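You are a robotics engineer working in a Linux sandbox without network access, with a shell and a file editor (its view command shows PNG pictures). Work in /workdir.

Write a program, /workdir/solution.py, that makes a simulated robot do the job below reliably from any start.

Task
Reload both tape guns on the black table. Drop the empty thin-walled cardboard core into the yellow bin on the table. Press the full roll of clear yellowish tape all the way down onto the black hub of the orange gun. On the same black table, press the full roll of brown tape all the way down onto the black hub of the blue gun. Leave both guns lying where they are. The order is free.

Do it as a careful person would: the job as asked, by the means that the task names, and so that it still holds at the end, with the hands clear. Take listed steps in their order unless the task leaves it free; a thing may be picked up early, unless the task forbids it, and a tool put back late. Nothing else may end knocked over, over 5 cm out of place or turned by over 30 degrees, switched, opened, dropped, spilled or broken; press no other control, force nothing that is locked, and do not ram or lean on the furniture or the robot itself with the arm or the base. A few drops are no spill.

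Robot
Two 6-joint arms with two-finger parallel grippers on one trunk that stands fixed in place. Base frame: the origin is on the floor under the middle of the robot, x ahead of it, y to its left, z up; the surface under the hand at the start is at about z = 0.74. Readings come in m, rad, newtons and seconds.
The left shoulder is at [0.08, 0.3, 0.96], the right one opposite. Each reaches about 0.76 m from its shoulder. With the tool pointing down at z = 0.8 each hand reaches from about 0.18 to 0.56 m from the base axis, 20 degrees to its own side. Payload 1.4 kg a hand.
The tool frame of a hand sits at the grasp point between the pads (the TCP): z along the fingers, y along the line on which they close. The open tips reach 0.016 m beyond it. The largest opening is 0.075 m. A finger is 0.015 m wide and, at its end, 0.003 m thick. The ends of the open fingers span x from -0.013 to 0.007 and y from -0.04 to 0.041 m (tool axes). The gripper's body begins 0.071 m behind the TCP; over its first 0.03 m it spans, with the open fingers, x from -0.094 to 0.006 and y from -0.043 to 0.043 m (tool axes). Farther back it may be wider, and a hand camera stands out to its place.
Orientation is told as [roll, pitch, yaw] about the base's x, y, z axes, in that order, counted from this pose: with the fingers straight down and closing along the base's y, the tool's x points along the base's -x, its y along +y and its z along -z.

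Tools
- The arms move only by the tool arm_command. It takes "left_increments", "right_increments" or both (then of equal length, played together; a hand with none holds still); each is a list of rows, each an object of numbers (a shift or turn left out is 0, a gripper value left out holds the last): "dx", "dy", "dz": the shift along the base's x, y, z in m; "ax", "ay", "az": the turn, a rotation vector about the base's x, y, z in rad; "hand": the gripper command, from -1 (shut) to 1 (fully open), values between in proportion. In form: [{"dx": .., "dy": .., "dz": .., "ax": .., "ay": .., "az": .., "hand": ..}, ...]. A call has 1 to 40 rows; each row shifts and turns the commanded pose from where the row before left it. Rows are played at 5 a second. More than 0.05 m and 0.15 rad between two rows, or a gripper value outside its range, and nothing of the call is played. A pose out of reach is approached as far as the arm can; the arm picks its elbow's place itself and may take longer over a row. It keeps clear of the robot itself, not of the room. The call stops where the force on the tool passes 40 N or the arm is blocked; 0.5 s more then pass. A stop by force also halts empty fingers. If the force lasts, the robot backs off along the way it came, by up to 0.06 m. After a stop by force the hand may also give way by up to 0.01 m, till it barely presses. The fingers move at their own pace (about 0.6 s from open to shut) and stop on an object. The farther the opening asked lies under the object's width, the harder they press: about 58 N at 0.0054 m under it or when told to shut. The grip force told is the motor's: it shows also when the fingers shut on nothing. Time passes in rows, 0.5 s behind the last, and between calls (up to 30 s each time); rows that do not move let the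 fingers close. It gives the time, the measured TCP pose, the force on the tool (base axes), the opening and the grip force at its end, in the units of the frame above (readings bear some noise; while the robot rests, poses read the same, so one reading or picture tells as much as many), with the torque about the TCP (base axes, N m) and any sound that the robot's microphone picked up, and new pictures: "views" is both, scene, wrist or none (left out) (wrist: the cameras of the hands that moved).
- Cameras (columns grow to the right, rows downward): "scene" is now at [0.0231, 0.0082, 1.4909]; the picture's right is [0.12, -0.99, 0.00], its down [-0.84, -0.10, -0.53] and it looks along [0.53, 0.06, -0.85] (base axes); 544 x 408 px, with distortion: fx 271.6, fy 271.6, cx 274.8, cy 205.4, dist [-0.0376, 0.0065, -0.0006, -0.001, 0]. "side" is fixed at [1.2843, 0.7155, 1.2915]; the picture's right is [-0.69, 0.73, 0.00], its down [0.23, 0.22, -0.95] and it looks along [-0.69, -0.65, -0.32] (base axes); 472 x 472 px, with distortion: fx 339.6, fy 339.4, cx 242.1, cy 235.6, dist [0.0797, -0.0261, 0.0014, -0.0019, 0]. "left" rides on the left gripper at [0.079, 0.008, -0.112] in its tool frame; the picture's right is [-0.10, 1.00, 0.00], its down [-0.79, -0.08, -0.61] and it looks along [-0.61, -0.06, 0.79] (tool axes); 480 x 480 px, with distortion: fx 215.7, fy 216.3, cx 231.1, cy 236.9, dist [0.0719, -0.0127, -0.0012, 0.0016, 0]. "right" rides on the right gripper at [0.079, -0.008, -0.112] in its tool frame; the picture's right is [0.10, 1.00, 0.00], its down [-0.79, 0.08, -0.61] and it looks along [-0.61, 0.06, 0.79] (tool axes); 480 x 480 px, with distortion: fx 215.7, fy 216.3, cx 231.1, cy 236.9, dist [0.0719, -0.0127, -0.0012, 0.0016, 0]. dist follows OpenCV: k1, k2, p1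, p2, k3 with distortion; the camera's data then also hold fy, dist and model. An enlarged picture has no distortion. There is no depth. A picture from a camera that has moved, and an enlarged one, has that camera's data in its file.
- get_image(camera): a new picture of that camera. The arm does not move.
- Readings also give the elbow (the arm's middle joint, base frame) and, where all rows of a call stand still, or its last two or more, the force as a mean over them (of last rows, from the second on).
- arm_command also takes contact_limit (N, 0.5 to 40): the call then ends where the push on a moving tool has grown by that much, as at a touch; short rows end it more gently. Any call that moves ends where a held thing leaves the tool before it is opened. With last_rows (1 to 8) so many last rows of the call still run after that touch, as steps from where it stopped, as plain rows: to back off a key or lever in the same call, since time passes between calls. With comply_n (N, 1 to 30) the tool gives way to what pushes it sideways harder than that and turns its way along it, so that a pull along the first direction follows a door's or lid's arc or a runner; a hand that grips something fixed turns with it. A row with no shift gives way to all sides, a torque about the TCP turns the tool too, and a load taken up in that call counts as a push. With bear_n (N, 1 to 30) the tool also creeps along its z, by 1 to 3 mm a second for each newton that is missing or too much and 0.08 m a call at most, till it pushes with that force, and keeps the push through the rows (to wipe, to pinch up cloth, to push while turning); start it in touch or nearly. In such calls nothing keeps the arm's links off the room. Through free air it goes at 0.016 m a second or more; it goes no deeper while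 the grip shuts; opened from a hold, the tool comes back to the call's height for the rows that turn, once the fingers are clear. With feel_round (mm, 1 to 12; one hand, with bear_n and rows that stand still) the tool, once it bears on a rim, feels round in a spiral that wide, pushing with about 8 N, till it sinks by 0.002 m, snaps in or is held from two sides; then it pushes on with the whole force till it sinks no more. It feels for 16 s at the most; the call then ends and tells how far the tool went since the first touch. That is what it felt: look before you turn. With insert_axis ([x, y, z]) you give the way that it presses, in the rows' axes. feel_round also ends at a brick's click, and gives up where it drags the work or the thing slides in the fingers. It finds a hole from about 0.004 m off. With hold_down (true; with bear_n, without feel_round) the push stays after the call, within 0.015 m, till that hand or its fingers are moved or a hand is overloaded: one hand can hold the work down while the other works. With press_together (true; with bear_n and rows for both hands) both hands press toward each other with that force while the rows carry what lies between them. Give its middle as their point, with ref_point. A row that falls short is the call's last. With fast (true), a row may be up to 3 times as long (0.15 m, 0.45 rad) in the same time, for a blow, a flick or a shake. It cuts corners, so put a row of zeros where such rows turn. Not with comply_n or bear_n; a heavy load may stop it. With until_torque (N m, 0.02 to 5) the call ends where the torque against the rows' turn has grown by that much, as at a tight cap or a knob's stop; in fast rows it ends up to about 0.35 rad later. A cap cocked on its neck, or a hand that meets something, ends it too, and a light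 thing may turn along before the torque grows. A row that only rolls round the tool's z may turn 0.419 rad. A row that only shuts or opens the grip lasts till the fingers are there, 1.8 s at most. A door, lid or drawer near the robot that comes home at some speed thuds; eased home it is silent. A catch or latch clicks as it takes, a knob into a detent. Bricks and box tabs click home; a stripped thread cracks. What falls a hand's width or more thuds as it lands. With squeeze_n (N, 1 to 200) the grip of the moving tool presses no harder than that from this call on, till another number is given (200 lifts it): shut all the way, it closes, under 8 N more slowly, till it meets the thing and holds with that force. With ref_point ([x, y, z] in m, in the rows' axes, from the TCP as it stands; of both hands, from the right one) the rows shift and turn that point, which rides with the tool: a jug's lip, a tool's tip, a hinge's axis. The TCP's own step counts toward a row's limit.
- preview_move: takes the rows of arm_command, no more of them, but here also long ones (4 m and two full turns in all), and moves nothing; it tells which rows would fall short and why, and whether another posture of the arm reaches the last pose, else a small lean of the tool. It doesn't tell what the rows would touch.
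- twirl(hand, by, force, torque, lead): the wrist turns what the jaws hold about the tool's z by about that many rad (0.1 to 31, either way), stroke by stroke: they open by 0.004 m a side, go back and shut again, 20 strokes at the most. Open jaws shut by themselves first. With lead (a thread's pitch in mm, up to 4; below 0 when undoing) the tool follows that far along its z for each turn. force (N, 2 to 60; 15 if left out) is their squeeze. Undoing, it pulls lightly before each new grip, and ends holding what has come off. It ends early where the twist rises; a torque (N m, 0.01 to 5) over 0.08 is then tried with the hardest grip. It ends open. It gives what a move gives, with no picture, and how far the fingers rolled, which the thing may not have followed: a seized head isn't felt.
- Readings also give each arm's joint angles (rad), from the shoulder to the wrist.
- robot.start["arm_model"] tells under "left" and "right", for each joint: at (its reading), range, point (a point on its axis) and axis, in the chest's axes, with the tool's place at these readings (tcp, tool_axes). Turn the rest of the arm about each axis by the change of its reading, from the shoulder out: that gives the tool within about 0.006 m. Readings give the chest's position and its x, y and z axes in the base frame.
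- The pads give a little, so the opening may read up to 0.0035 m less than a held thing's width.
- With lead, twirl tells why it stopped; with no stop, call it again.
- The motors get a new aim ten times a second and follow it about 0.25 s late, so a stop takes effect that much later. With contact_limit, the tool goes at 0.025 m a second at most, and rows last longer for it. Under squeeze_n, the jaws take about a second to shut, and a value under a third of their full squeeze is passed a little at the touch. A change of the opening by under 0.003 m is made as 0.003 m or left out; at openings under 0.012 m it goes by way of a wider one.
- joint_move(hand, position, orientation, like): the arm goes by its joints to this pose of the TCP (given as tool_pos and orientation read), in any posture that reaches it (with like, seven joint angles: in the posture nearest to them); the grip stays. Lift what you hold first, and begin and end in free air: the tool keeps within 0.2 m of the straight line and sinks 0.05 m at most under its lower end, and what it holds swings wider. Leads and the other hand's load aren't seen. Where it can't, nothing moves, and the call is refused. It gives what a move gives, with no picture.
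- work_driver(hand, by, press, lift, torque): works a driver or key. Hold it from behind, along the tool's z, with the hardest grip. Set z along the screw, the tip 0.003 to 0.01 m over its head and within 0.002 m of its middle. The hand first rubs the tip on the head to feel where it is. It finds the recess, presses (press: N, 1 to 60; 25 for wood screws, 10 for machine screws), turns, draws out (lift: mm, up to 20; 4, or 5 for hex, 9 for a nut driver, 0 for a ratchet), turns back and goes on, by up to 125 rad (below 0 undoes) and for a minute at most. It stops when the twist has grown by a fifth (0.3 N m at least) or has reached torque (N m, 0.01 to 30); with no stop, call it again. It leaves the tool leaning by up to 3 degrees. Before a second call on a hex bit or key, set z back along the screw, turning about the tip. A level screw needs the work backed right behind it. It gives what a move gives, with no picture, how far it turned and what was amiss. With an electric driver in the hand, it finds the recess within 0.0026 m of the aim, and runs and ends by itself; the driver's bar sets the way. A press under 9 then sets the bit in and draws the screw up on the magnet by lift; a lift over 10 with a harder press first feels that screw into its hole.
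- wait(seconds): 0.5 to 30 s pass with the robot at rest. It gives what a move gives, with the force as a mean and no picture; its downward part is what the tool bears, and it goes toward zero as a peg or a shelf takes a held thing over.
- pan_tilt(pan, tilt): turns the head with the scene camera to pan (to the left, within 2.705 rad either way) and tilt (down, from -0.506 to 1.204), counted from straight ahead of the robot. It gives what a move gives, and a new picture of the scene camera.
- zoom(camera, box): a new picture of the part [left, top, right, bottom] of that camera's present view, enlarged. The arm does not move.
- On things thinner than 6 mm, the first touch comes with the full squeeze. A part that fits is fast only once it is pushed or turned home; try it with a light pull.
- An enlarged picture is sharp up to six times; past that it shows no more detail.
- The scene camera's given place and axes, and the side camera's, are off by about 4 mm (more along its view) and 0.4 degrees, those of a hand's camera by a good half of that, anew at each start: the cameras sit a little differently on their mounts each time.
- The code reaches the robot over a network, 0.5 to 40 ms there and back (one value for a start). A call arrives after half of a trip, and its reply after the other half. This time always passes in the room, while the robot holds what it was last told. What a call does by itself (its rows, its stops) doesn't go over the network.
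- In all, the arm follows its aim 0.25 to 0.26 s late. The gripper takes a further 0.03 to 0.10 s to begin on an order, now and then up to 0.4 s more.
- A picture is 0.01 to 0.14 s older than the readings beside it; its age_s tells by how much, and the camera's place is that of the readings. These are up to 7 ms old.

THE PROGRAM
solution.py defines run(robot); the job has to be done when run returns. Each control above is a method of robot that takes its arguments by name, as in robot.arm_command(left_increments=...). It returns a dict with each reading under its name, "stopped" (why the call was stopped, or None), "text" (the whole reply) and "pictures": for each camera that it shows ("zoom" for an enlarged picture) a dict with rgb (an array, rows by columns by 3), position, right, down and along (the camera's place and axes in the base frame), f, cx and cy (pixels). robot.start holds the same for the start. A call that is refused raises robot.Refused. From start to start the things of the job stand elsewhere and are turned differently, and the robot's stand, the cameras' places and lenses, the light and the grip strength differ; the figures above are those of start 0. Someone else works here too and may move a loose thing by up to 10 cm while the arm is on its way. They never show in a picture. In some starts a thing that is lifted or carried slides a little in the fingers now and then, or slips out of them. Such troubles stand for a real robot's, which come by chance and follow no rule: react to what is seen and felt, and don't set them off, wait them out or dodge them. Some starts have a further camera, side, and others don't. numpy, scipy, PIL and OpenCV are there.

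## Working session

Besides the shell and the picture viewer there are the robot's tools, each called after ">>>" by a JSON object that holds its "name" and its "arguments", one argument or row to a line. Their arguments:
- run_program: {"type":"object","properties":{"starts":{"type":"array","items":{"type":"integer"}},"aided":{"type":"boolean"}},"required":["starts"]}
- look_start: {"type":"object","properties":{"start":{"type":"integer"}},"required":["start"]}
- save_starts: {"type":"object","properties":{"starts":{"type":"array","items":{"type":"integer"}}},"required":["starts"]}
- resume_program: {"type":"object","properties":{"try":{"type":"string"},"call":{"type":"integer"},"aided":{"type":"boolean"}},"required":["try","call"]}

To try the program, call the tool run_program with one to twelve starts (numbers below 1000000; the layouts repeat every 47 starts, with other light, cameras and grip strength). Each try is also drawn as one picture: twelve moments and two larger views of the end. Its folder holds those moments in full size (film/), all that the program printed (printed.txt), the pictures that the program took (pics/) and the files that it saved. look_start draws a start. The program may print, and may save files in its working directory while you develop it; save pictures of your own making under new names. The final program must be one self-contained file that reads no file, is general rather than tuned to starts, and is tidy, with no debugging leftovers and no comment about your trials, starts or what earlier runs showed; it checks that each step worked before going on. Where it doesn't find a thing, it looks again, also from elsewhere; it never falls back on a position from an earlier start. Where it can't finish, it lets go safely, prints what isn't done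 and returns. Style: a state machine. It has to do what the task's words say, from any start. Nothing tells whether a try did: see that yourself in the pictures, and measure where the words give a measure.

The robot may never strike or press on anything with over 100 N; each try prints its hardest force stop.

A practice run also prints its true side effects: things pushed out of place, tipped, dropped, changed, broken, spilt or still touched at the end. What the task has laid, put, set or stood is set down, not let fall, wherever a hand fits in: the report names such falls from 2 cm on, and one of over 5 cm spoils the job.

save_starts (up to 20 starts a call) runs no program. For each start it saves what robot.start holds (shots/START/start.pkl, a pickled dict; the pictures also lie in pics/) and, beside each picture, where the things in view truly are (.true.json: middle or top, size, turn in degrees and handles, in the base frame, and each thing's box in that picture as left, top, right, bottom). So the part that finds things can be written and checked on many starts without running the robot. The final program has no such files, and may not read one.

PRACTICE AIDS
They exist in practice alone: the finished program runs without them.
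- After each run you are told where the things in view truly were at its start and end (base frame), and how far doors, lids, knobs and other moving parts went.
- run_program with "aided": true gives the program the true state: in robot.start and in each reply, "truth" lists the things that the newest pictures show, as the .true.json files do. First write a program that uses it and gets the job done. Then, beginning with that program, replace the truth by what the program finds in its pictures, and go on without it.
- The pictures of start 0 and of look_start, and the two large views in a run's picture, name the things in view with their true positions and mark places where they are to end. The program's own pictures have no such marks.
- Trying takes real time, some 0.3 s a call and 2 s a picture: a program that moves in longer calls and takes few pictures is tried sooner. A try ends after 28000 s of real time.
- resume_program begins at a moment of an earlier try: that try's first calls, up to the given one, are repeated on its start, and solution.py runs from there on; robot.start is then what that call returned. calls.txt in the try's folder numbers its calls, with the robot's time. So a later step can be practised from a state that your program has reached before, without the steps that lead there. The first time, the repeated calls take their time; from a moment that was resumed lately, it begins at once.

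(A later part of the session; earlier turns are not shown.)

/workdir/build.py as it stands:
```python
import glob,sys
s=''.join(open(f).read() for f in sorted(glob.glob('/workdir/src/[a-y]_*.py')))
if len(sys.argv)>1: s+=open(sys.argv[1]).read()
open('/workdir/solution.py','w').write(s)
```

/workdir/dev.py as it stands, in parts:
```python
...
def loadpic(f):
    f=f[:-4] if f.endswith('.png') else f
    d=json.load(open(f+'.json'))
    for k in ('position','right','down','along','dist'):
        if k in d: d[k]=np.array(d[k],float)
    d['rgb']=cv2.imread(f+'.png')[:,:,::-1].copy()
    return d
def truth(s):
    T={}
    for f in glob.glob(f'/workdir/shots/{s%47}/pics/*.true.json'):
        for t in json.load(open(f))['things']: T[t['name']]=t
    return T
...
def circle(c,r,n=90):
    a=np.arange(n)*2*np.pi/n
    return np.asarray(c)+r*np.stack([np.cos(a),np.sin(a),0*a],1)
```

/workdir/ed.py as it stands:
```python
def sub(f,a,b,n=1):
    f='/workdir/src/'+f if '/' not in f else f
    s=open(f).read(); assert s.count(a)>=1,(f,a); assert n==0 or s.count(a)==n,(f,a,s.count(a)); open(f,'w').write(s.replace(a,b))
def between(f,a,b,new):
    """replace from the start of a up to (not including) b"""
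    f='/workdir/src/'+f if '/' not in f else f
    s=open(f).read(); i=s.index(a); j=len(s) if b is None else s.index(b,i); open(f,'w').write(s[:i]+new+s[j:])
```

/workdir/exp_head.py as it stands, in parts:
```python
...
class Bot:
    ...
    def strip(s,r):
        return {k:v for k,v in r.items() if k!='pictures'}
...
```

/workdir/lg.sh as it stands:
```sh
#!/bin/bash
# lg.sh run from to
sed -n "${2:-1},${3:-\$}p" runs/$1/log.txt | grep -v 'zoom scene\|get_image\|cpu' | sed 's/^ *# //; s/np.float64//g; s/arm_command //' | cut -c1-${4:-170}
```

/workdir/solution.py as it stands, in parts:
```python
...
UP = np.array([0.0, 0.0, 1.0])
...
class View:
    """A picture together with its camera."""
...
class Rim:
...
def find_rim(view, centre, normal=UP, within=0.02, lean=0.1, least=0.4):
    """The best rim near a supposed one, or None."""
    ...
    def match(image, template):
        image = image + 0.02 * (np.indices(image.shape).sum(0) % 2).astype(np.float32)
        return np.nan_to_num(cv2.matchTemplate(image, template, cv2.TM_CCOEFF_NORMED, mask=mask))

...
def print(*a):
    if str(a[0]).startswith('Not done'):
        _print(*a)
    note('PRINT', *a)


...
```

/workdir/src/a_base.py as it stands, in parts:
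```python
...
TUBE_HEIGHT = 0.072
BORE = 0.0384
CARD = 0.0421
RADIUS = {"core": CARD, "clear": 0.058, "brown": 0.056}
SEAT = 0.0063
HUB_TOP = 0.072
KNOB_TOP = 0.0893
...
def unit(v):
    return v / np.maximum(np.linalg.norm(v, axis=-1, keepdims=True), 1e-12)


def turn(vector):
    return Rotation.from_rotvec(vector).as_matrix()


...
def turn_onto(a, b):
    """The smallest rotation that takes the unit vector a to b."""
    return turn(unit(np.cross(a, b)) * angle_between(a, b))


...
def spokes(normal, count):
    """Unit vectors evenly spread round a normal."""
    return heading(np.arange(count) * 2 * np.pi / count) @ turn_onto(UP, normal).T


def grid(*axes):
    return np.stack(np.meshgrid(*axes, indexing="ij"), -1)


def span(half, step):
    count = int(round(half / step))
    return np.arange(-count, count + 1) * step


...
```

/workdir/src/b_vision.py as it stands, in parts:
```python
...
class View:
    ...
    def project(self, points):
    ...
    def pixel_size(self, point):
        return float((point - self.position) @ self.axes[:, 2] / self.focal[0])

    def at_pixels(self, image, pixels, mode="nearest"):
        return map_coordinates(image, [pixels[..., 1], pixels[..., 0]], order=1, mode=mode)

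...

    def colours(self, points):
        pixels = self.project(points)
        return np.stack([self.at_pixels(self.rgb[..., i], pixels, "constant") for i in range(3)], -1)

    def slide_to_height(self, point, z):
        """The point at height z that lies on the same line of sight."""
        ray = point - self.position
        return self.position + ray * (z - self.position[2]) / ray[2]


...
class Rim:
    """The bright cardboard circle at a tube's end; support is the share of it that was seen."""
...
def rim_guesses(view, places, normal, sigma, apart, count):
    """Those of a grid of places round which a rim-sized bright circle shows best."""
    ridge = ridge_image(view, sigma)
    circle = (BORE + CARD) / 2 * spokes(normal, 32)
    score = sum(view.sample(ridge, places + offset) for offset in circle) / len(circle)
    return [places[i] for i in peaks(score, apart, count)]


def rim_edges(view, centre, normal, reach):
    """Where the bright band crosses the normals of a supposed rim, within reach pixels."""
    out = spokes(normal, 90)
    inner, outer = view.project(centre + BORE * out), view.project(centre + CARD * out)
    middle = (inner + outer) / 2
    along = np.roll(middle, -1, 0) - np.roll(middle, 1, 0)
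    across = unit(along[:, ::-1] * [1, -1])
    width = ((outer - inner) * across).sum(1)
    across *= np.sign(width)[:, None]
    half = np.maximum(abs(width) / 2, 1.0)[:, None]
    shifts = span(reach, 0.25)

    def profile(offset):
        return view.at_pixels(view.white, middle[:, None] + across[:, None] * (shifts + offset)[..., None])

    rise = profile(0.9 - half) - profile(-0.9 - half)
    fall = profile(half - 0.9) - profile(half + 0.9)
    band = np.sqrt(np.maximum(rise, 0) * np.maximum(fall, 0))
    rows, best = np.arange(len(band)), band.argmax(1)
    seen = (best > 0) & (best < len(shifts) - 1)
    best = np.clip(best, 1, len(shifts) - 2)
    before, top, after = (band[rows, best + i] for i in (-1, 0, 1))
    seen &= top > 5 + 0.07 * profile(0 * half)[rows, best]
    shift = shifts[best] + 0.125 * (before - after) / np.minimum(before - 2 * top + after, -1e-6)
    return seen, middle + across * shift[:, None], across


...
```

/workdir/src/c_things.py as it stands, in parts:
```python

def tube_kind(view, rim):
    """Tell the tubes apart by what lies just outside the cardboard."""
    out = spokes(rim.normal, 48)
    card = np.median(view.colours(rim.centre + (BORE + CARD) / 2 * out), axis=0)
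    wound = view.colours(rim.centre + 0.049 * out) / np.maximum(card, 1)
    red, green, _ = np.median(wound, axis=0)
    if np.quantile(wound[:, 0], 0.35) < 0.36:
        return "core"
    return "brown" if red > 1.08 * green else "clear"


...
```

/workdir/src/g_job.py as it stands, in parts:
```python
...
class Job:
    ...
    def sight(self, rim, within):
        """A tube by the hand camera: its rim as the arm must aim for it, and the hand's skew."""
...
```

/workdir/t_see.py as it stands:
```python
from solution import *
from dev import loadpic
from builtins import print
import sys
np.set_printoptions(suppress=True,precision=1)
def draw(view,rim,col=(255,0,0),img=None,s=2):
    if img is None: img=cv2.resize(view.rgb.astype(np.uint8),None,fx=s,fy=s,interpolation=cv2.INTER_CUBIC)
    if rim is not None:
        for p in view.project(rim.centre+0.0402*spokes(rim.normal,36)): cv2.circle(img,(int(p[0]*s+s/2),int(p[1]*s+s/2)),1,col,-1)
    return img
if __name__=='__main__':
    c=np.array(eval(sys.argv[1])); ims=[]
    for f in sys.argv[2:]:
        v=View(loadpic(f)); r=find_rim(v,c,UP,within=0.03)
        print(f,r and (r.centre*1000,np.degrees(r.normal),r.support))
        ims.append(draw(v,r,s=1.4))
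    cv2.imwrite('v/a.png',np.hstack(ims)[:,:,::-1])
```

View /workdir/v/a.png

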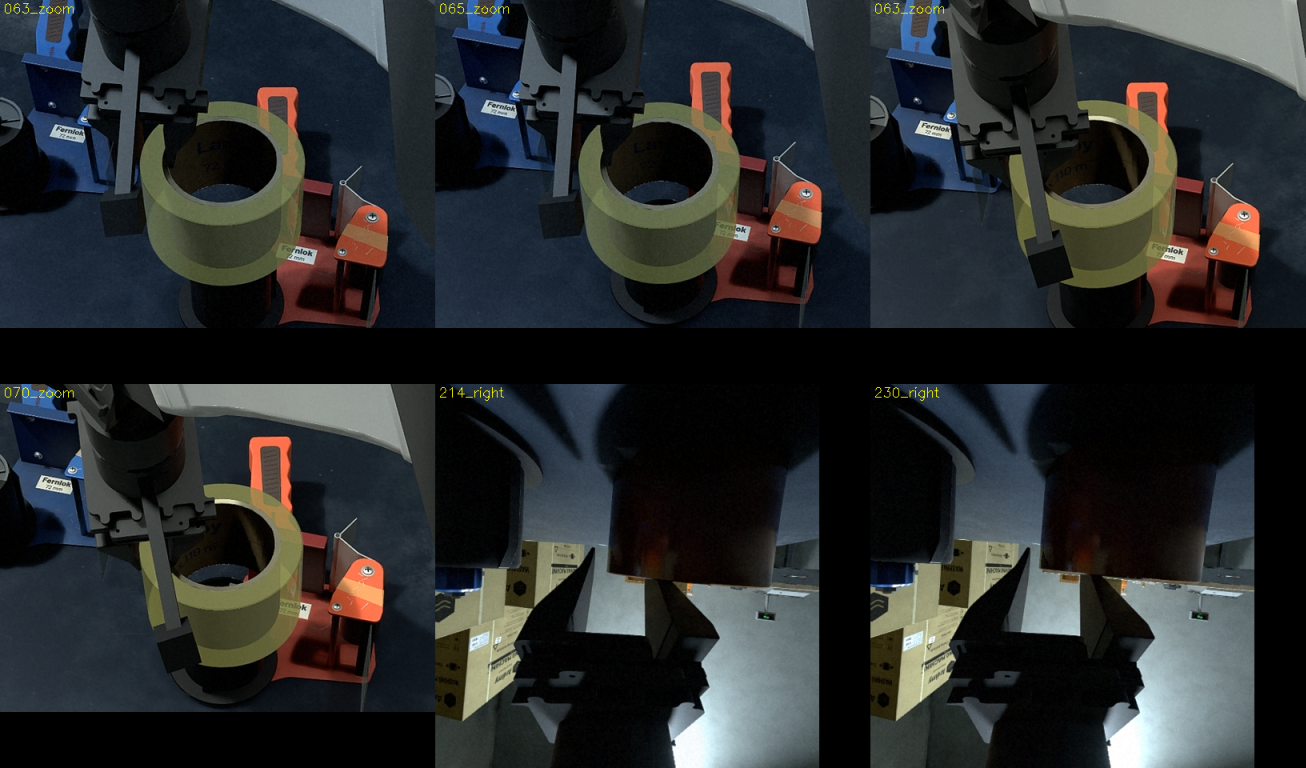

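```bash
cd /workdir; for d in runs/011_start* runs/012_start*; do echo -n "$d: "; grep -h "# load\|held thing left\|===== GRASP" $d/log.txt | sed 's/.*depth \([0-9.-]*\).*/\1/; s/.*stopped in row \([0-9]*\).*/LOST\1/; s/.*GRASP /| /' | tr '\n' ' '; echo; done; ./lg.sh 012_start1 195 252 200; cat dev.py | head -40
```

```text
runs/011_start1: | core 17.571 | clear 18.595 | brown 18.958 
runs/011_start2: | core 18.487 
runs/011_start3: | core 18.865 | clear 18.847 | brown 18.808 
runs/011_start4: | core 16.824 | core 17.584 | core 18.501 | core 19.213 | core 18.445 | clear 18.657 | brown 17.338 
runs/011_start5: | core 17.009 | clear 20.489 LOST9 LOST9 | clear 20.527 | brown 15.497 
runs/011_start6: | core 17.306 
runs/011_start7: | core | core 16.082 | clear 17.431 | brown 16.087 
runs/011_start8: | core 18.703 | clear 15.78 | brown 18.424 
runs/012_start1: | core 16.172 16.233 | clear 18.423 29.57 | brown LOST5 LOST5 LOST5 | brown 14.361 LOST3 LOST3 LOST3 | brown 20.48 20.48 
runs/012_start11: | core 19.817 20.649 | clear 22.665 13.531 | clear 22.127 23.21 | brown 18.973 
runs/012_start14: | core 18.667 19.034 | clear 18.74 18.005 | clear 17.364 16.486 | clear 17.841 17.322 | clear 21.047 17.854 | clear 17.818 17.075 
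runs/012_start2: | core 18.481 18.537 | clear 17.665 19.655 | brown 20.134 19.41 
runs/012_start4: | core 20.659 19.934 | clear LOST5 LOST5 LOST5 | clear 16.422 17.925 | brown 21.085 19.08 
runs/012_start6: | core 17.685 17.679 | clear 18.72 12.465 | brown 17.019 16.627 
bias [-0.7 -0.   0.5] [-0.2  2.6 -0. ] 0.933
102 l n5 t135.4 pos[0.3313, 0.3904, 0.8071] gap 0.0441 F[-0.2, -0.6, 1.5]
bias [-0.4  0.6  0.6] [ 0.   2.6 -0. ] 0.756
miss [-0.5  0.9  0.6] [ 1.   1.4 -6.8  7.3  7.   1.4]
===== GRASP brown
104 l n4 t137.1 pos[0.3321, 0.3921, 0.8067] gap 0.0194 F[-0.9, -0.2, 0.6]
   TRUE brown [0.319, 0.349, 0.776] t0 yNone
105 l n5 t138.8 pos[0.3291, 0.3906, 0.8485] gap 0.0000 F[0.2, -0.8, -0.4] !! stopped in row 5 (left hand): the held thing left the tool; the commanded pose is now the measured one []
   TRUE brown [0.309, 0.346, 0.776] t0 yNone
SETBACK the left arm stopped: stopped in row 5 (left hand): the held thing left the tool; the commanded pose is now the measured one
PRINT grasp: the left arm stopped: stopped in row 5 (left hand): the held thing left the tool; the commanded pose is now the measured one
===== RECOVER brown
106 l n2 t139.8 pos[0.3291, 0.3905, 0.8486] gap 0.0000 F[-0.4, 1.4, 0.2]
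107 l n4 t141.5 pos[0.3291, 0.3904, 0.8486] gap 0.0433 F[0.5, 0.5, 0.2]
108 l n6 t143.3 pos[0.3289, 0.3889, 0.9041] gap 0.0433 F[-1.3, 0.0, -2.8]
===== SURVEY brown
109 l n22 t148.2 pos[0.0923, 0.5564, 0.9749] gap 0.0433 F[-0.5, -2.1, -1.3]
110 pan_tilt {'pan': 0.0, 'tilt': 0.95}
world {'clear': ([505.1, -78.0, 818.7], (0.0)), 'brown': ([316.5, 345.6, 811.7], (0.0))} {'orange': [505.5, -78.5], 'blue': [568.5, 170.0]} ([0.718, -0.344], 241)
===== CHOOSE brown
115 pan_tilt {'pan': 0.2905689819589086, 'tilt': 0.95}
errand brown left pitch 25 side -1 yaw -20 cost 0.512 hub None
===== APPROACH brown
117 l n23 t159.1 pos[0.3293, 0.3927, 0.8898] gap 0.0433 F[-1.0, 0.4, 0.8]
bias [-6.1 -3.7 -5.8] [-0.5  2.9 -0. ] 0.967
119 l n5 t160.8 pos[0.3196, 0.3869, 0.8441] gap 0.0433 F[-0.2, 0.5, 2.1]
bias [-1.2  0.3  1.3] [-0.1  2.8 -0. ] 0.944
121 l n5 t162.6 pos[0.3191, 0.3865, 0.8104] gap 0.0433 F[-0.3, 0.5, 1.8]
bias [-0.1  0.3 -0.3] [-0.   2.7 -0. ] 0.844
miss [ 1.   1.1 -3. ] [  1.   -0.8  -3.1   3.8   7.6 -14.2]
===== GRASP brown
123 l n4 t164.3 pos[0.32, 0.3876, 0.8093] gap 0.0175 F[0.6, 0.0, 1.4]
   TRUE brown [0.308, 0.345, 0.776] t0 yNone
124 l n5 t165.9 pos[0.3131, 0.3863, 0.8474] gap 0.0175 F[-0.6, 0.5, -6.0]
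   TRUE brown [0.298, 0.343, 0.814] t3 yNone
load [ -3.7 -48.7   5. ] [-24.2   0.2 -51.9] depth 14.361 0.689
===== ALIGN brown
126 l n20 t167.2 pos[0.3176, 0.389, 0.8895] gap 0.0000 F[0.1, 0.0, -2.4] !! stopped in row 3 (left hand): the held thing left the tool; the commanded pose is now the measured one []
   TRUE brown [0.317, 0.359, 0.776] t0 yNone
SETBACK the left arm stopped: stopped in row 3 (left hand): the held thing left the tool; the commanded pose is now the measured one
PRINT align: the left arm stopped: stopped in row 3 (left hand): the held thing left the tool; the commanded pose is now the measured one
===== RECOVER brown
import numpy as np, cv2, json, pickle, glob
from scipy.spatial.transform import Rotation as Rot
from scipy.optimize import least_squares
from scipy.ndimage import map_coordinates, gaussian_filter1d
R0=np.diag([-1.,1,-1])
def rv(v): return Rot.from_rotvec(v).as_matrix()
def loadpic(f):
    f=f[:-4] if f.endswith('.png') else f
    d=json.load(open(f+'.json'))
    for k in ('position','right','down','along','dist'):
        if k in d: d[k]=np.array(d[k],float)
    d['rgb']=cv2.imread(f+'.png')[:,:,::-1].copy()
    return d
def truth(s):
    T={}
    for f in glob.glob(f'/workdir/shots/{s%47}/pics/*.true.json'):
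        for t in json.load(open(f))['things']: T[t['name']]=t
    return T
class Cam:
    def __init__(s,d):
        s.rgb=d['rgb']; s.p=np.array(d['position'],float); s.R=Rot.from_matrix(np.array([d['right'],d['down'],d['along']]).T).as_matrix()
        s.f=np.array([d['f'],d.get('fy',d['f'])]); s.c=np.array([d['cx'],d['cy']]); s.k=np.array(d.get('dist',np.zeros(5)),float)
    def proj(s,P,p=None,R=None):
        q=(np.asarray(P,float)-(s.p if p is None else p))@(s.R if R is None else R)
        x=q[...,0]/q[...,2];y=q[...,1]/q[...,2];r=x*x+y*y;k=s.k
        g=1+r*(k[0]+r*(k[1]+r*k[4]))
        return np.stack([x*g+2*k[2]*x*y+k[3]*(r+2*x*x),y*g+k[2]*(r+2*y*y)+2*k[3]*x*y],-1)*s.f+s.c
def circle(c,r,n=90):
    a=np.arange(n)*2*np.pi/n
    return np.asarray(c)+r*np.stack([np.cos(a),np.sin(a),0*a],1)
```

```bash
cd /workdir; cat > t_held.py <<'EOF'
# offline test of the held-rim fit on ALIGN zooms (aided runs)
import sys,glob,pickle,re
from solution import *
from dev import loadpic
from builtins import print
np.set_printoptions(suppress=True,precision=1,linewidth=200)
NM={'clear':'clear tape roll','brown':'brown tape stock roll','core':'empty tape core'}
def cases(d,state='ALIGN',cam='zoom'):
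    log=pickle.load(open(d+'/log.pkl','rb')); L=[l.strip()[2:] for l in open(d+'/log.txt')]
    st={};cur=None
    for l in L:
        if l.startswith('====='): cur=l.split()[1:3]+[len(st)]
        m=re.match(r'(\d+) (zoom|get_image|arm_command|pan_tilt)',l)
        if m: st[int(m.group(1))]=cur
    pics=sorted(glob.glob(d+'/pics/*_%s.png'%cam)); pics=[p for p in pics if not p.split('/')[-1].startswith('000')]
    calls=[i+1 for i,(n,k,r) in enumerate(log) if (n=='zoom' if cam=='zoom' else n=='get_image' and k['camera']==cam)]
    assert len(pics)==len(calls),(d,len(pics),len(calls))
    for p,c in zip(pics,calls):
        if st[c][0]==state:
            T=[t for t in log[c-1][2].get('truth',[]) if t['name']==NM[st[c][1]]]
            if T: yield p,st[c],T[0]
def job(a):
    p,st,t=a
    v=View(loadpic(p)); c=np.array(t['centre'])+0.036*UP
    rng=np.random.default_rng(hash(p)%1000)
    r=find_rim(v,c+rng.uniform(-.008,.008,3),UP,within=0.025)
    return None if r is None else np.r_[(r.centre-0.036*r.normal-t['centre'])*1000,np.degrees(r.tilt)-t['tilt'],r.support*100]
if __name__=='__main__':
    from multiprocessing import Pool
    bad=0;n=0
    with Pool(8) as P:
      for d in sorted(sum((glob.glob(f'runs/{a}') for a in sys.argv[1:]),[])):
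        C=list(cases(d))
        if not C: continue
        R=P.map(job,C); ok=np.array([r for r in R if r is not None]); med=np.median(ok[:,:3],0)
        e=np.linalg.norm(ok[:,:3]-med,axis=1)
        print(d,len(C),'none',len(C)-len(ok),'med',med,'err q',np.quantile(e,[.5,.9,1]),'supp min',ok[:,4].min().round())
        for c,r in zip(C,R):
            n+=1
            if r is None or np.linalg.norm(r[:3]-med)>4: bad+=1; print('     ',c[0],c[1][1],r if r is None else r-np.r_[med,0,0])
    print(bad,'of',n)
EOF
nproc; python3 t_held.py '011_start*' '012_start*'
```

```text
2
runs/011_start1 10 none 0 med [ 7.2  2.  -3.4] err q [3.  3.3 3.4] supp min 76.0
runs/011_start3 10 none 0 med [ 4.9 -0.2  9.4] err q [1.2 2.5 2.6] supp min 82.0
runs/011_start4 10 none 0 med [ 9.2 -1.  -4.6] err q [1.9 3.8 4.2] supp min 72.0
      runs/011_start4/pics/214_zoom.png clear [ 3.7  0.5 -2.   1.2 78.9]
runs/011_start5 10 none 0 med [-6.8  1.  -5.7] err q [1.6 2.7 2.8] supp min 78.0
runs/011_start7 10 none 0 med [ 1.7 -1.8 -1.5] err q [2.4 3.2 4.3] supp min 67.0
      runs/011_start7/pics/083_zoom.png clear [ 3.2 -0.3 -3.   0.8 72.2]
runs/011_start8 10 none 0 med [ 1.4 -0.4 -6.6] err q [1.1 2.8 3. ] supp min 82.0
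runs/012_start1 11 none 0 med [ 8.2  1.7 -4.6] err q [2.  4.1 6. ] supp min 74.0
      runs/012_start1/pics/173_zoom.png brown [-4.6  1.4  3.6  0.7 85.6]
      runs/012_start1/pics/179_zoom.png brown [-3.   1.9  2.1  0.2 85.6]
runs/012_start11 18 none 0 med [ 0.2  0.7 -7. ] err q [ 1.2 14.4 42.5] supp min 53.0
      runs/012_start11/pics/123_zoom.png clear [-23.   13.4  31.9   3.8  53.3]
      runs/012_start11/pics/132_zoom.png clear [-24.3  13.8  32.1   2.8  55.6]
runs/012_start14 43 none 0 med [  0.4  -0.7 -13.4] err q [ 2.9 31.9 43.1] supp min 48.0
      runs/012_start14/pics/065_zoom.png clear [-16.8   9.5  21.4   1.2  57.8]
      runs/012_start14/pics/070_zoom.png clear [-4.2  2.2  5.3  0.2 53.3]
      runs/012_start14/pics/072_zoom.png clear [-12.2   6.9  16.7   0.6  54.4]
      runs/012_start14/pics/077_zoom.png clear [-4.1  2.8  6.2 -0.2 58.9]
      runs/012_start14/pics/120_zoom.png clear [-3.   2.8  4.9 -0.8 67.8]
      runs/012_start14/pics/167_zoom.png clear [-2.3  1.4  4.   1.1 68.9]
      runs/012_start14/pics/169_zoom.png clear [ 2.9 -1.8 -3.2  0.5 73.3]
      runs/012_start14/pics/173_zoom.png clear [-18.3  10.9  24.8   3.2  50. ]
      runs/012_start14/pics/182_zoom.png clear [-20.8  13.1  28.6   1.   54.4]
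      runs/012_start14/pics/184_zoom.png clear [-22.9  13.1  30.    1.9  51.1]
      runs/012_start14/pics/221_zoom.png clear [ 3.6 -2.4 -4.1  0.1 64.4]
      runs/012_start14/pics/231_zoom.png clear [ 3.7 -1.6 -5.  -0.7 66.7]
      runs/012_start14/pics/235_zoom.png clear [ 5.2 -2.5 -6.5  0.3 65.6]
      runs/012_start14/pics/282_zoom.png clear [-24.9  14.   32.3   3.4  48.9]
      runs/012_start14/pics/284_zoom.png clear [-23.1  12.5  30.1   1.6  47.8]
runs/012_start2 10 none 0 med [  0.7   1.5 -16.2] err q [1.7 2.6 3.1] supp min 68.0
runs/012_start4 14 none 0 med [10.  -2.5 -5.9] err q [2.1 5.8 9.3] supp min 70.0
      runs/012_start4/pics/083_zoom.png clear [-6.1  0.7  7.   0.4 72.2]
      runs/012_start4/pics/160_zoom.png brown [-1.7  3.   3.5 -0.4 80. ]
      runs/012_start4/pics/162_zoom.png brown [-3.3  3.5  3.2  0.1 77.8]
      runs/012_start4/pics/164_zoom.png brown [-2.9  2.8  4.1  0.3 76.7]
      runs/012_start4/pics/166_zoom.png brown [-1.3  3.7  3.   0.1 80. ]
      runs/012_start4/pics/168_zoom.png brown [-2.6  3.1  3.2 -0.3 80. ]
runs/012_start6 11 none 0 med [-3.6 -4.7 -0.8] err q [2.1 4.3 5.1] supp min 74.0
      runs/012_start6/pics/133_zoom.png brown [-0.6 -1.5  3.9 -0.  83.3]
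      runs/012_start6/pics/135_zoom.png brown [-1.3 -1.6  4.7  0.2 78.9]
      runs/012_start6/pics/137_zoom.png brown [-0.7 -1.3  3.8 -0.3 83.3]
30 of 167
```

```bash
cd /workdir; cat > t_show.py <<'EOF'
import sys
from t_held import *
from t_see import draw
ims=[]
for a in sys.argv[1:]:
    d,n=a.split(':')
    for p,st,t in cases('runs/'+d):
        if p.endswith(n+'_zoom.png'):
            v=View(loadpic(p)); c=np.array(t['centre'])+0.036*UP
            rng=np.random.default_rng(hash(p)%1000)
            r=find_rim(v,c+rng.uniform(-.008,.008,3),UP,within=0.025)
            print(p,(r.centre-c)*1000,r.support)
            v.rgb=np.clip(v.rgb*2,0,255)
            im=draw(v,r,s=2.5); u=(v.project(c)*2.5).astype(int)
            ims.append(np.pad(im,((400,400),(400,400),(0,0)))[u[1]+400-280:u[1]+400+420,u[0]+400-320:u[0]+400+320])
cv2.imwrite('v/a.png',np.hstack(ims)[:,:,::-1])
EOF
python3 t_show.py 012_start11:123 012_start14:282 012_start14:235
```

```text
runs/012_start11/pics/123_zoom.png [-22.   12.6  25.7] 0.5555555555555556
runs/012_start14/pics/282_zoom.png [-22.6  11.9  18.4] 0.5111111111111111
runs/012_start14/pics/235_zoom.png [  4.5  -2.2 -19.9] 0.6555555555555556
```

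View /workdir/v/a.png

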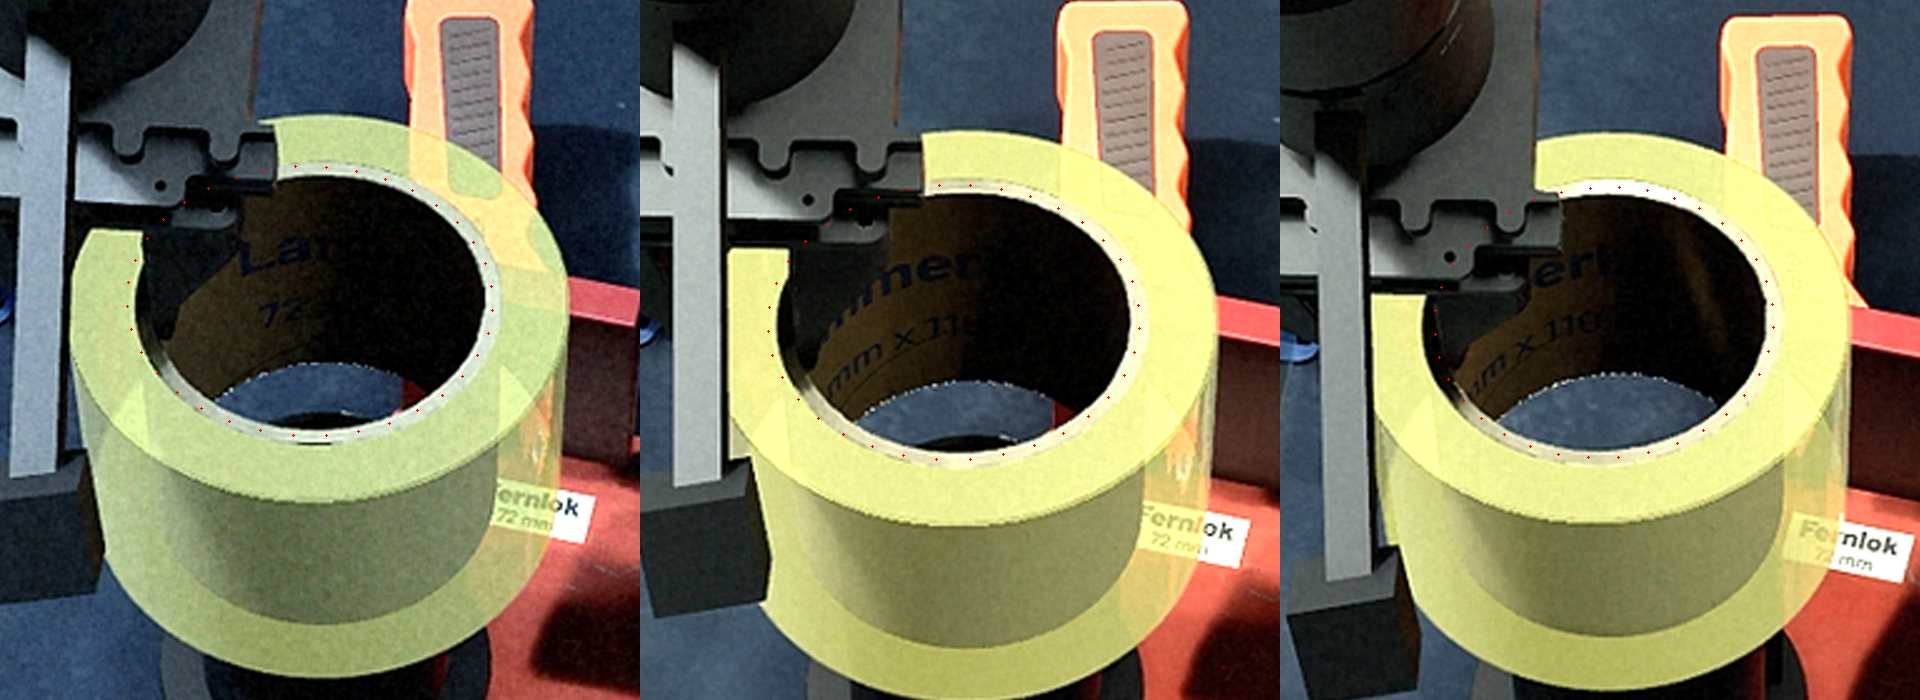

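```bash
cd /workdir; cp -r src src_v2; cat > /tmp/e.py <<'EOF'
import sys; sys.path.insert(0,'/workdir')
from ed import *
between('b_vision.py','def rim_edges(','def tube_kind(','''def crossings(pixels, reach, strength):
    """Where a strength peaks along the normals of a closed curve: whether it does, the pixels, the normals."""
    across = unit((np.roll(pixels, -1, 0) - np.roll(pixels, 1, 0))[:, ::-1] * [1, -1])
    shifts = span(reach, 0.25)
    values, least = strength(pixels[:, None] + across[:, None] * shifts[:, None], across[:, None])
    rows, best = np.arange(len(values)), values.argmax(1)
    seen = (best > 0) & (best < len(shifts) - 1)
    best = np.clip(best, 1, len(shifts) - 2)
    before, top, after = (values[rows, best + i] for i in (-1, 0, 1))
    shift = shifts[best] + 0.125 * (before - after) / np.minimum(before - 2 * top + after, -1e-6)
    return seen & (top > least[rows, best]), pixels + across * shift[:, None], across


def card_band(view, centre, out, reach):
    """Where the bright cardboard band lies round a supposed rim."""
    inner, outer = view.project(centre + BORE * out), view.project(centre + CARD * out)

    def strength(pixels, across):
        half = np.maximum(abs(((outer - inner)[:, None] * across).sum(-1, keepdims=True)) / 2, 1.0)
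        rise, fall = (view.at_pixels(view.white, pixels + side * (half - 0.9) * across)
                      - view.at_pixels(view.white, pixels + side * (half + 0.9) * across) for side in (-1, 1))
        return np.sqrt(np.maximum(rise, 0) * np.maximum(fall, 0)), 5 + 0.07 * view.at_pixels(view.white, pixels)

    return crossings((inner + outer) / 2, reach, strength)


def colour_edge(view, circle, reach):
    """Where the colour changes most round a supposed circle."""
    def strength(pixels, across):
        a, b = (view.colours_at(pixels + side * across) for side in (-1.2, 1.2))
        return np.linalg.norm(a - b, axis=-1), 8 + 0.04 * np.linalg.norm(a + b, axis=-1)

    return crossings(view.project(circle), reach, strength)


def refine_rim(view, centre, normal, lean, radius=None):
    """Fit a rim's place and tilt; lean is how far its tilt is expected to be off.

    With a roll's radius, the outer edges of its two faces are fitted as well.
    """
    frame = turn_onto(UP, normal)
    out = spokes(normal, 90)
    near = out @ unit(view.position - centre) > 0.05
    band = (CARD - BORE) / view.pixel_size(centre)
    circles = [((BORE + CARD) / 2 * out, True)]
    if radius:
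        circles += [(radius * out, True), (radius * out - TUBE_HEIGHT * normal, near)]
    points = np.concatenate([circle for circle, _ in circles])
    visible = np.concatenate([np.broadcast_to(shown, len(out)) for _, shown in circles])
    state = np.zeros(5)

    def pose(x):
        return centre + x[:3] * 0.01, turn(frame[:, :2] @ x[3:] * lean)

    for reach in (max(1.3 * band, 5), max(0.8 * band, 3.5), 3, 2):
        place, tilt = pose(state)
        found = [card_band(view, place, out @ tilt.T, reach)]
        found += [colour_edge(view, place + circle @ tilt.T, reach) for circle, _ in circles[1:]]
        seen, pixels, across = map(np.concatenate, zip(*found))
        seen &= visible
        if seen[:len(out)].sum() < 20:
            return None

        def misses(x):
            place, tilt = pose(x)
            off = (view.project(place + points[seen] @ tilt.T) - pixels[seen]) * across[seen]
            return np.r_[off.sum(1), 0.1 * x[:3], 0.3 * x[3:]]

        fit = least_squares(misses, state, loss="cauchy", f_scale=reach / 6, max_nfev=20)
        state = fit.x
    place, tilt = pose(state)
    return Rim(place, tilt @ normal, float((abs(fit.fun[:-5]) < 0.6).sum() / visible.sum()))


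def find_rim(view, centre, normal=UP, within=0.02, lean=0.1, least=0.4, radius=None):
    """The best rim near a supposed one, or None."""
    frame = turn_onto(UP, unit(centre - view.position))
    layers = span(within, 0.04 * np.linalg.norm(centre - view.position))
    places = centre + grid(span(within, 0.0015), span(within, 0.0015), layers) @ frame.T
    sigma = max(0.0013 / view.pixel_size(centre), 1.0)
    guesses = rim_guesses(view, places, normal, sigma, 3, 5) + rim_guesses(view, places[:, :, len(layers) // 2], normal, sigma, 3, 1)
    best = None
    for guess in guesses:
        rim = refine_rim(view, guess, normal, lean, radius)
        if rim and rim.support >= least and (best is None or rim.support > best.support):
            best = rim
            if best.support > 0.7:
                break
    return best


''')
sub('b_vision.py','''    def colours(self, points):
        pixels = self.project(points)
        return np.stack([self.at_pixels(self.rgb[..., i], pixels, "constant") for i in range(3)], -1)

    def slide_to_height(self, point, z):
        """The point at height z that lies on the same line of sight."""
        ray = point - self.position
        return self.position + ray * (z - self.position[2]) / ray[2]
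''','''    def colours_at(self, pixels):
        return np.stack([self.at_pixels(self.rgb[..., i], pixels, "constant") for i in range(3)], -1)

    def colours(self, points):
        return self.colours_at(self.project(points))
''')
EOF
python3 /tmp/e.py; grep -n slide_to_height src/*; python3 build.py dev_tail.py
cat > t_rad.py <<'EOF'
from t_held import *
import time
for d in sorted(glob.glob('runs/01[12]_start*')):
    out={}
    for p,st,t in list(cases(d))[::2]:
        v=View(loadpic(p)); c=np.array(t['centre'])+0.036*UP
        r=find_rim(v,c,UP,within=0.025)
        if r is None or r.support<0.72: continue
        o=spokes(r.normal,90); R=RADIUS[st[1]]; row=[]
        for dz in (0,TUBE_HEIGHT):
            circ=r.centre+R*o-dz*r.normal
            seen,px,ac=colour_edge(v,circ,5)
            if dz: seen&=o@unit(v.position-c)>0.05
            per=((v.project(circ+0.001*o)-v.project(circ))*ac).sum(1)
            e=((px-v.project(circ))*ac).sum(1)/per
            row+= [np.median(e[seen]) if seen.any() else np.nan,np.median(abs(e[seen]-np.median(e[seen]))) if seen.any() else np.nan,seen.sum()]
        out.setdefault(st[1],[]).append(row)
    print(d,{k:np.round(np.nanmedian(v,0),2).tolist() for k,v in out.items()})
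EOF
python3 t_rad.py; python3 -c "
from dev import *
for s in (0,1,5,11,30):
    T=truth(s); print([(T[k]['size']) for k in ('clear tape roll','brown tape stock roll','empty tape core') if k in T])"
```

```text
src/b_vision.py:46:    def slide_to_height(self, point, z):
[[0.116, 0.116, 0.072], [0.112, 0.112, 0.072], [0.084, 0.084, 0.072]]
[[0.116, 0.116, 0.072], [0.112, 0.112, 0.072], [0.084, 0.084, 0.072]]
[[0.116, 0.116, 0.072], [0.112, 0.112, 0.072], [0.084, 0.084, 0.072]]
[[0.116, 0.116, 0.072], [0.112, 0.112, 0.072], [0.084, 0.084, 0.072]]
[[0.116, 0.116, 0.072], [0.112, 0.112, 0.072], [0.084, 0.084, 0.072]]Traceback (most recent call last):
  File "/tmp/e.py", line 3, in <module>
    between('b_vision.py','def rim_edges(','def tube_kind(','''def crossings(pixels, reach, strength):
    ~~~~~~~^^^^^^^^^^^^^^^^^^^^^^^^^^^^^^^^^^^^^^^^^^^^^^^^^^^^^^^^^^^^^^^^^^^^^^^^^^^^^^^^^^^^^^^^^^^
        """Where a strength peaks along the normals of a closed curve: whether it does, the pixels, the normals."""
        ^^^^^^^^^^^^^^^^^^^^^^^^^^^^^^^^^^^^^^^^^^^^^^^^^^^^^^^^^^^^^^^^^^^^^^^^^^^^^^^^^^^^^^^^^^^^^^^^^^^^^^^^^^^
    ...<88 lines>...
    
    
    ''')
    ^^^^
  File "/workdir/ed.py", line 7, in between
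    s=open(f).read(); i=s.index(a); j=len(s) if b is None else s.index(b,i); open(f,'w').write(s[:i]+new+s[j:])
                                                               ~~~~~~~^^^^^
ValueError: substring not found
Traceback (most recent call last):
  File "/workdir/t_rad.py", line 12, in <module>
    seen,px,ac=colour_edge(v,circ,5)
               ^^^^^^^^^^^
NameError: name 'colour_edge' is not defined
```

```bash
cd /workdir; tail -5 src/b_vision.py; head -4 src/c_things.py; sed -i "s/'def rim_edges(','def tube_kind(',/'def rim_edges(',None,/" /tmp/e.py; python3 /tmp/e.py; python3 - <<'EOF'
f='/workdir/src/b_vision.py'; s=open(f).read().rstrip('\n')+'\n'; open(f,'w').write(s)
EOF
python3 build.py dev_tail.py; python3 t_rad.py
```

```text
            best = rim
            if best.support > 0.7:
                break
    return best


def tube_kind(view, rim):
    """Tell the tubes apart by what lies just outside the cardboard."""
    out = spokes(rim.normal, 48)
runs/011_start1 {'clear': [0.11, 0.32, 80.0, -0.12, 0.2, 43.0], 'brown': [1.87, 0.58, 81.0, 1.15, 0.18, 43.0]}
runs/011_start2 {}
runs/011_start3 {'clear': [-0.1, 0.3, 87.0, -0.43, 0.18, 43.0], 'brown': [1.76, 0.55, 80.5, 1.16, 0.18, 43.0]}
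runs/011_start4 {'clear': [-0.02, 0.33, 76.0, -0.24, 0.16, 43.0], 'brown': [1.91, 0.47, 80.5, 1.33, 0.17, 43.0]}
runs/011_start5 {'clear': [-0.09, 0.19, 82.0, -0.46, 0.17, 42.0], 'brown': [1.79, 0.48, 82.5, 1.18, 0.14, 42.5]}
runs/011_start6 {}
runs/011_start7 {'clear': [-0.03, 0.25, 75.0, 0.21, 0.19, 42.5], 'brown': [1.72, 0.51, 83.5, 1.18, 0.14, 43.0]}
runs/011_start8 {'clear': [-0.1, 0.23, 83.0, -0.5, 0.19, 43.0], 'brown': [1.93, 0.68, 80.0, 1.21, 0.22, 43.0]}
runs/012_start1 {'clear': [0.1, 0.31, 78.0, -0.07, 0.18, 43.0], 'brown': [2.01, 0.56, 81.0, 1.24, 0.2, 43.0]}
runs/012_start11 {'clear': [0.3, 0.37, 85.0, 0.17, 0.14, 43.0]}
runs/012_start14 {'clear': [0.17, 0.46, 83.0, 0.65, 0.31, 39.0]}
runs/012_start2 {'clear': [-0.1, 0.28, 73.0, -0.07, 0.15, 43.0], 'brown': [1.86, 0.5, 81.0, 1.2, 0.15, 43.0]}
runs/012_start4 {'clear': [0.02, 0.3, 76.0, -0.14, 0.2, 43.0], 'brown': [1.74, 0.51, 76.5, 1.19, 0.21, 42.5]}
runs/012_start6 {'clear': [-0.08, 0.31, 81.0, -0.18, 0.18, 42.0], 'brown': [1.81, 0.51, 80.0, 1.02, 0.29, 43.0]}
```

```bash
cd /workdir; cat > t_rad.py <<'EOF'
from t_held import *
acc={}
for d in sorted(glob.glob('runs/01[12]_start*')):
    for p,st,t in list(cases(d))[::3]:
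        v=View(loadpic(p)); c=np.array(t['centre'])+0.036*UP
        r=find_rim(v,c,UP,within=0.025)
        if r is None or r.support<0.75: continue
        o=spokes(r.normal,90); R={'clear':.058,'brown':.0575}[st[1]]; row=[]
        for dz in (0,TUBE_HEIGHT):
            circ=r.centre+R*o-dz*r.normal
            seen,px,ac=colour_edge(v,circ,4)
            if dz: seen&=o@unit(v.position-c)>0.05
            A=np.stack([((v.project(circ+0.001*w)-v.project(circ))*ac).sum(1) for w in (o,r.normal)],1)
            e=((px-v.project(circ))*ac).sum(1)
            f=least_squares(lambda x:A[seen]@x-e[seen],[0,0],loss='cauchy',f_scale=.3)
            row+=[*f.x,np.median(abs(f.fun))]
        acc.setdefault(st[1],[]).append(row); last=p
        if st[1]=='brown': pb=p
np.set_printoptions(precision=2)
for k,v in acc.items(): print(k,np.median(v,0),np.std(v,0))
im=cv2.imread(pb); cv2.imwrite('v/a.png',cv2.resize(np.clip(im*1.8,0,255).astype(np.uint8),None,fx=2,fy=2,interpolation=cv2.INTER_CUBIC))
EOF
python3 t_rad.py
```

```text
clear [-0.03 -0.4   0.27  0.11  0.52  0.22] [0.17 0.04 0.09 0.26 0.31 0.08]
brown [ 0.35 -0.72  0.22  0.14  0.8   0.17] [0.04 0.07 0.04 0.2  0.31 0.07]
```

View /workdir/v/a.png

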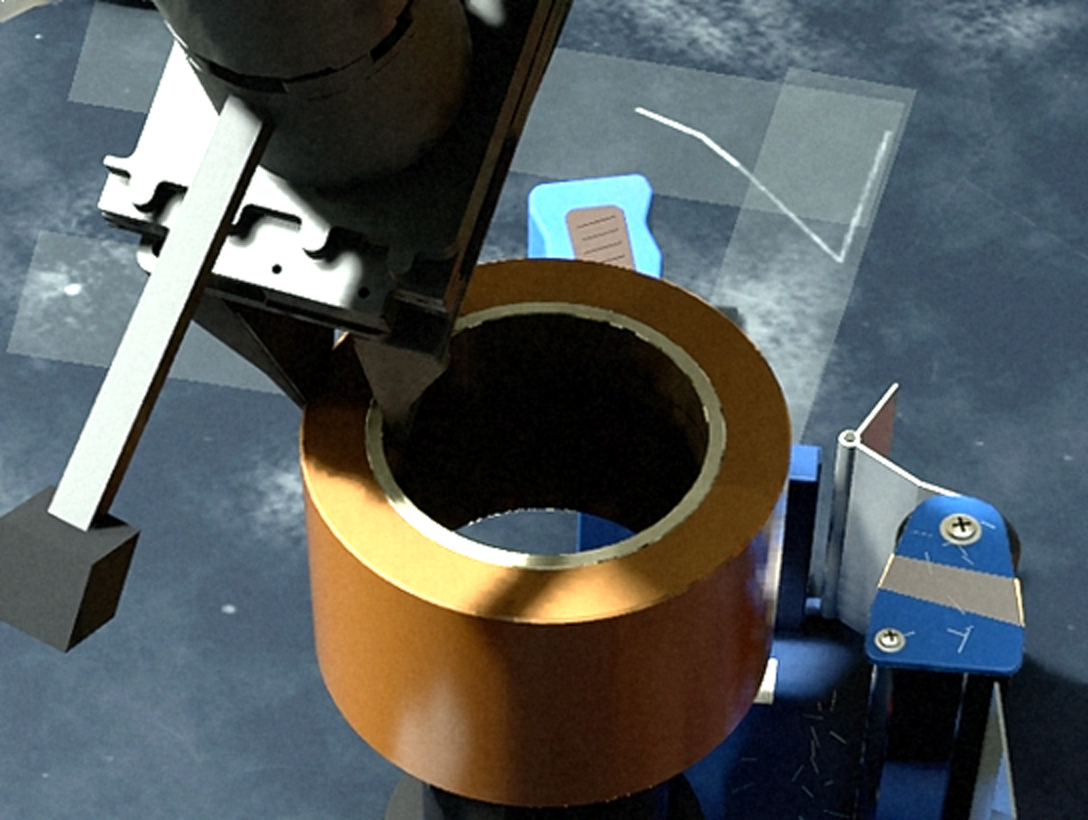

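```bash
cd /workdir; cat > /tmp/e.py <<'EOF'
import sys; sys.path.insert(0,'/workdir')
from ed import *
sub('a_base.py','SEAT = 0.0063\n','TAPE_EDGE, TAPE_INSET = 0.0579, 0.0006\nSEAT = 0.0063\n')
sub('b_vision.py','def refine_rim(view, centre, normal, lean, radius=None):','def refine_rim(view, centre, normal, lean, full):')
sub('b_vision.py',"With a roll's radius, the outer edges of its two faces are fitted as well.","Of a full roll, the outer edges of the tape are fitted as well.")
sub('b_vision.py','''    if radius:
        circles += [(radius * out, True), (radius * out - TUBE_HEIGHT * normal, near)]
''','''    if full:
        circles += [(TAPE_EDGE * out - TAPE_INSET * normal, True), (TAPE_EDGE * out - (TUBE_HEIGHT - TAPE_INSET) * normal, near)]
''')
sub('b_vision.py','least=0.4, radius=None','least=0.4, full=False')
sub('b_vision.py','normal, lean, radius)','normal, lean, full)')
EOF
python3 /tmp/e.py; python3 build.py dev_tail.py; sed -i 's/UP,within=0.025)/UP,within=0.025,full=True)/' t_held.py t_show.py; sed -i 's/hash(p)%1000/sum(map(ord,p))/' t_held.py t_show.py;  time python3 t_held.py '011_start*' '012_start*'
```

```text
runs/011_start1 10 none 0 med [ 7.3  2.5 -3.4] err q [0.9 1.2 1.3] supp min 76.0
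runs/011_start3 10 none 0 med [5.5 0.  9. ] err q [0.7 1.1 1.1] supp min 79.0
runs/011_start4 10 none 0 med [ 9.7 -0.9 -4.5] err q [0.7 1.2 1.3] supp min 71.0
runs/011_start5 10 none 0 med [-6.3  1.3 -6.2] err q [0.4 1.  1.1] supp min 79.0
runs/011_start7 10 none 0 med [ 2.  -1.4 -1.6] err q [1.1 1.5 2. ] supp min 72.0
runs/011_start8 10 none 0 med [ 1.8 -0.3 -6.7] err q [0.9 1.3 1.4] supp min 78.0
runs/012_start1 11 none 0 med [ 7.   1.7 -3.7] err q [1.2 2.6 2.8] supp min 78.0
runs/012_start11 18 none 0 med [-2.7  1.9 -3.2] err q [0.5 0.8 0.9] supp min 66.0
runs/012_start14 43 none 0 med [ -1.8   0.2 -10.5] err q [0.6 1.1 1.7] supp min 56.0
runs/012_start2 10 none 0 med [  0.7   1.6 -16.2] err q [0.8 1.1 1.7] supp min 73.0
runs/012_start4 14 none 0 med [ 9.4 -2.5 -4.9] err q [0.9 3.5 4. ] supp min 73.0
runs/012_start6 11 none 0 med [-4.4 -4.6  0.4] err q [1.1 3.1 3.9] supp min 73.0
0 of 167
real	0m14.625s
user	0m27.472s
sys	0m0.620s
```

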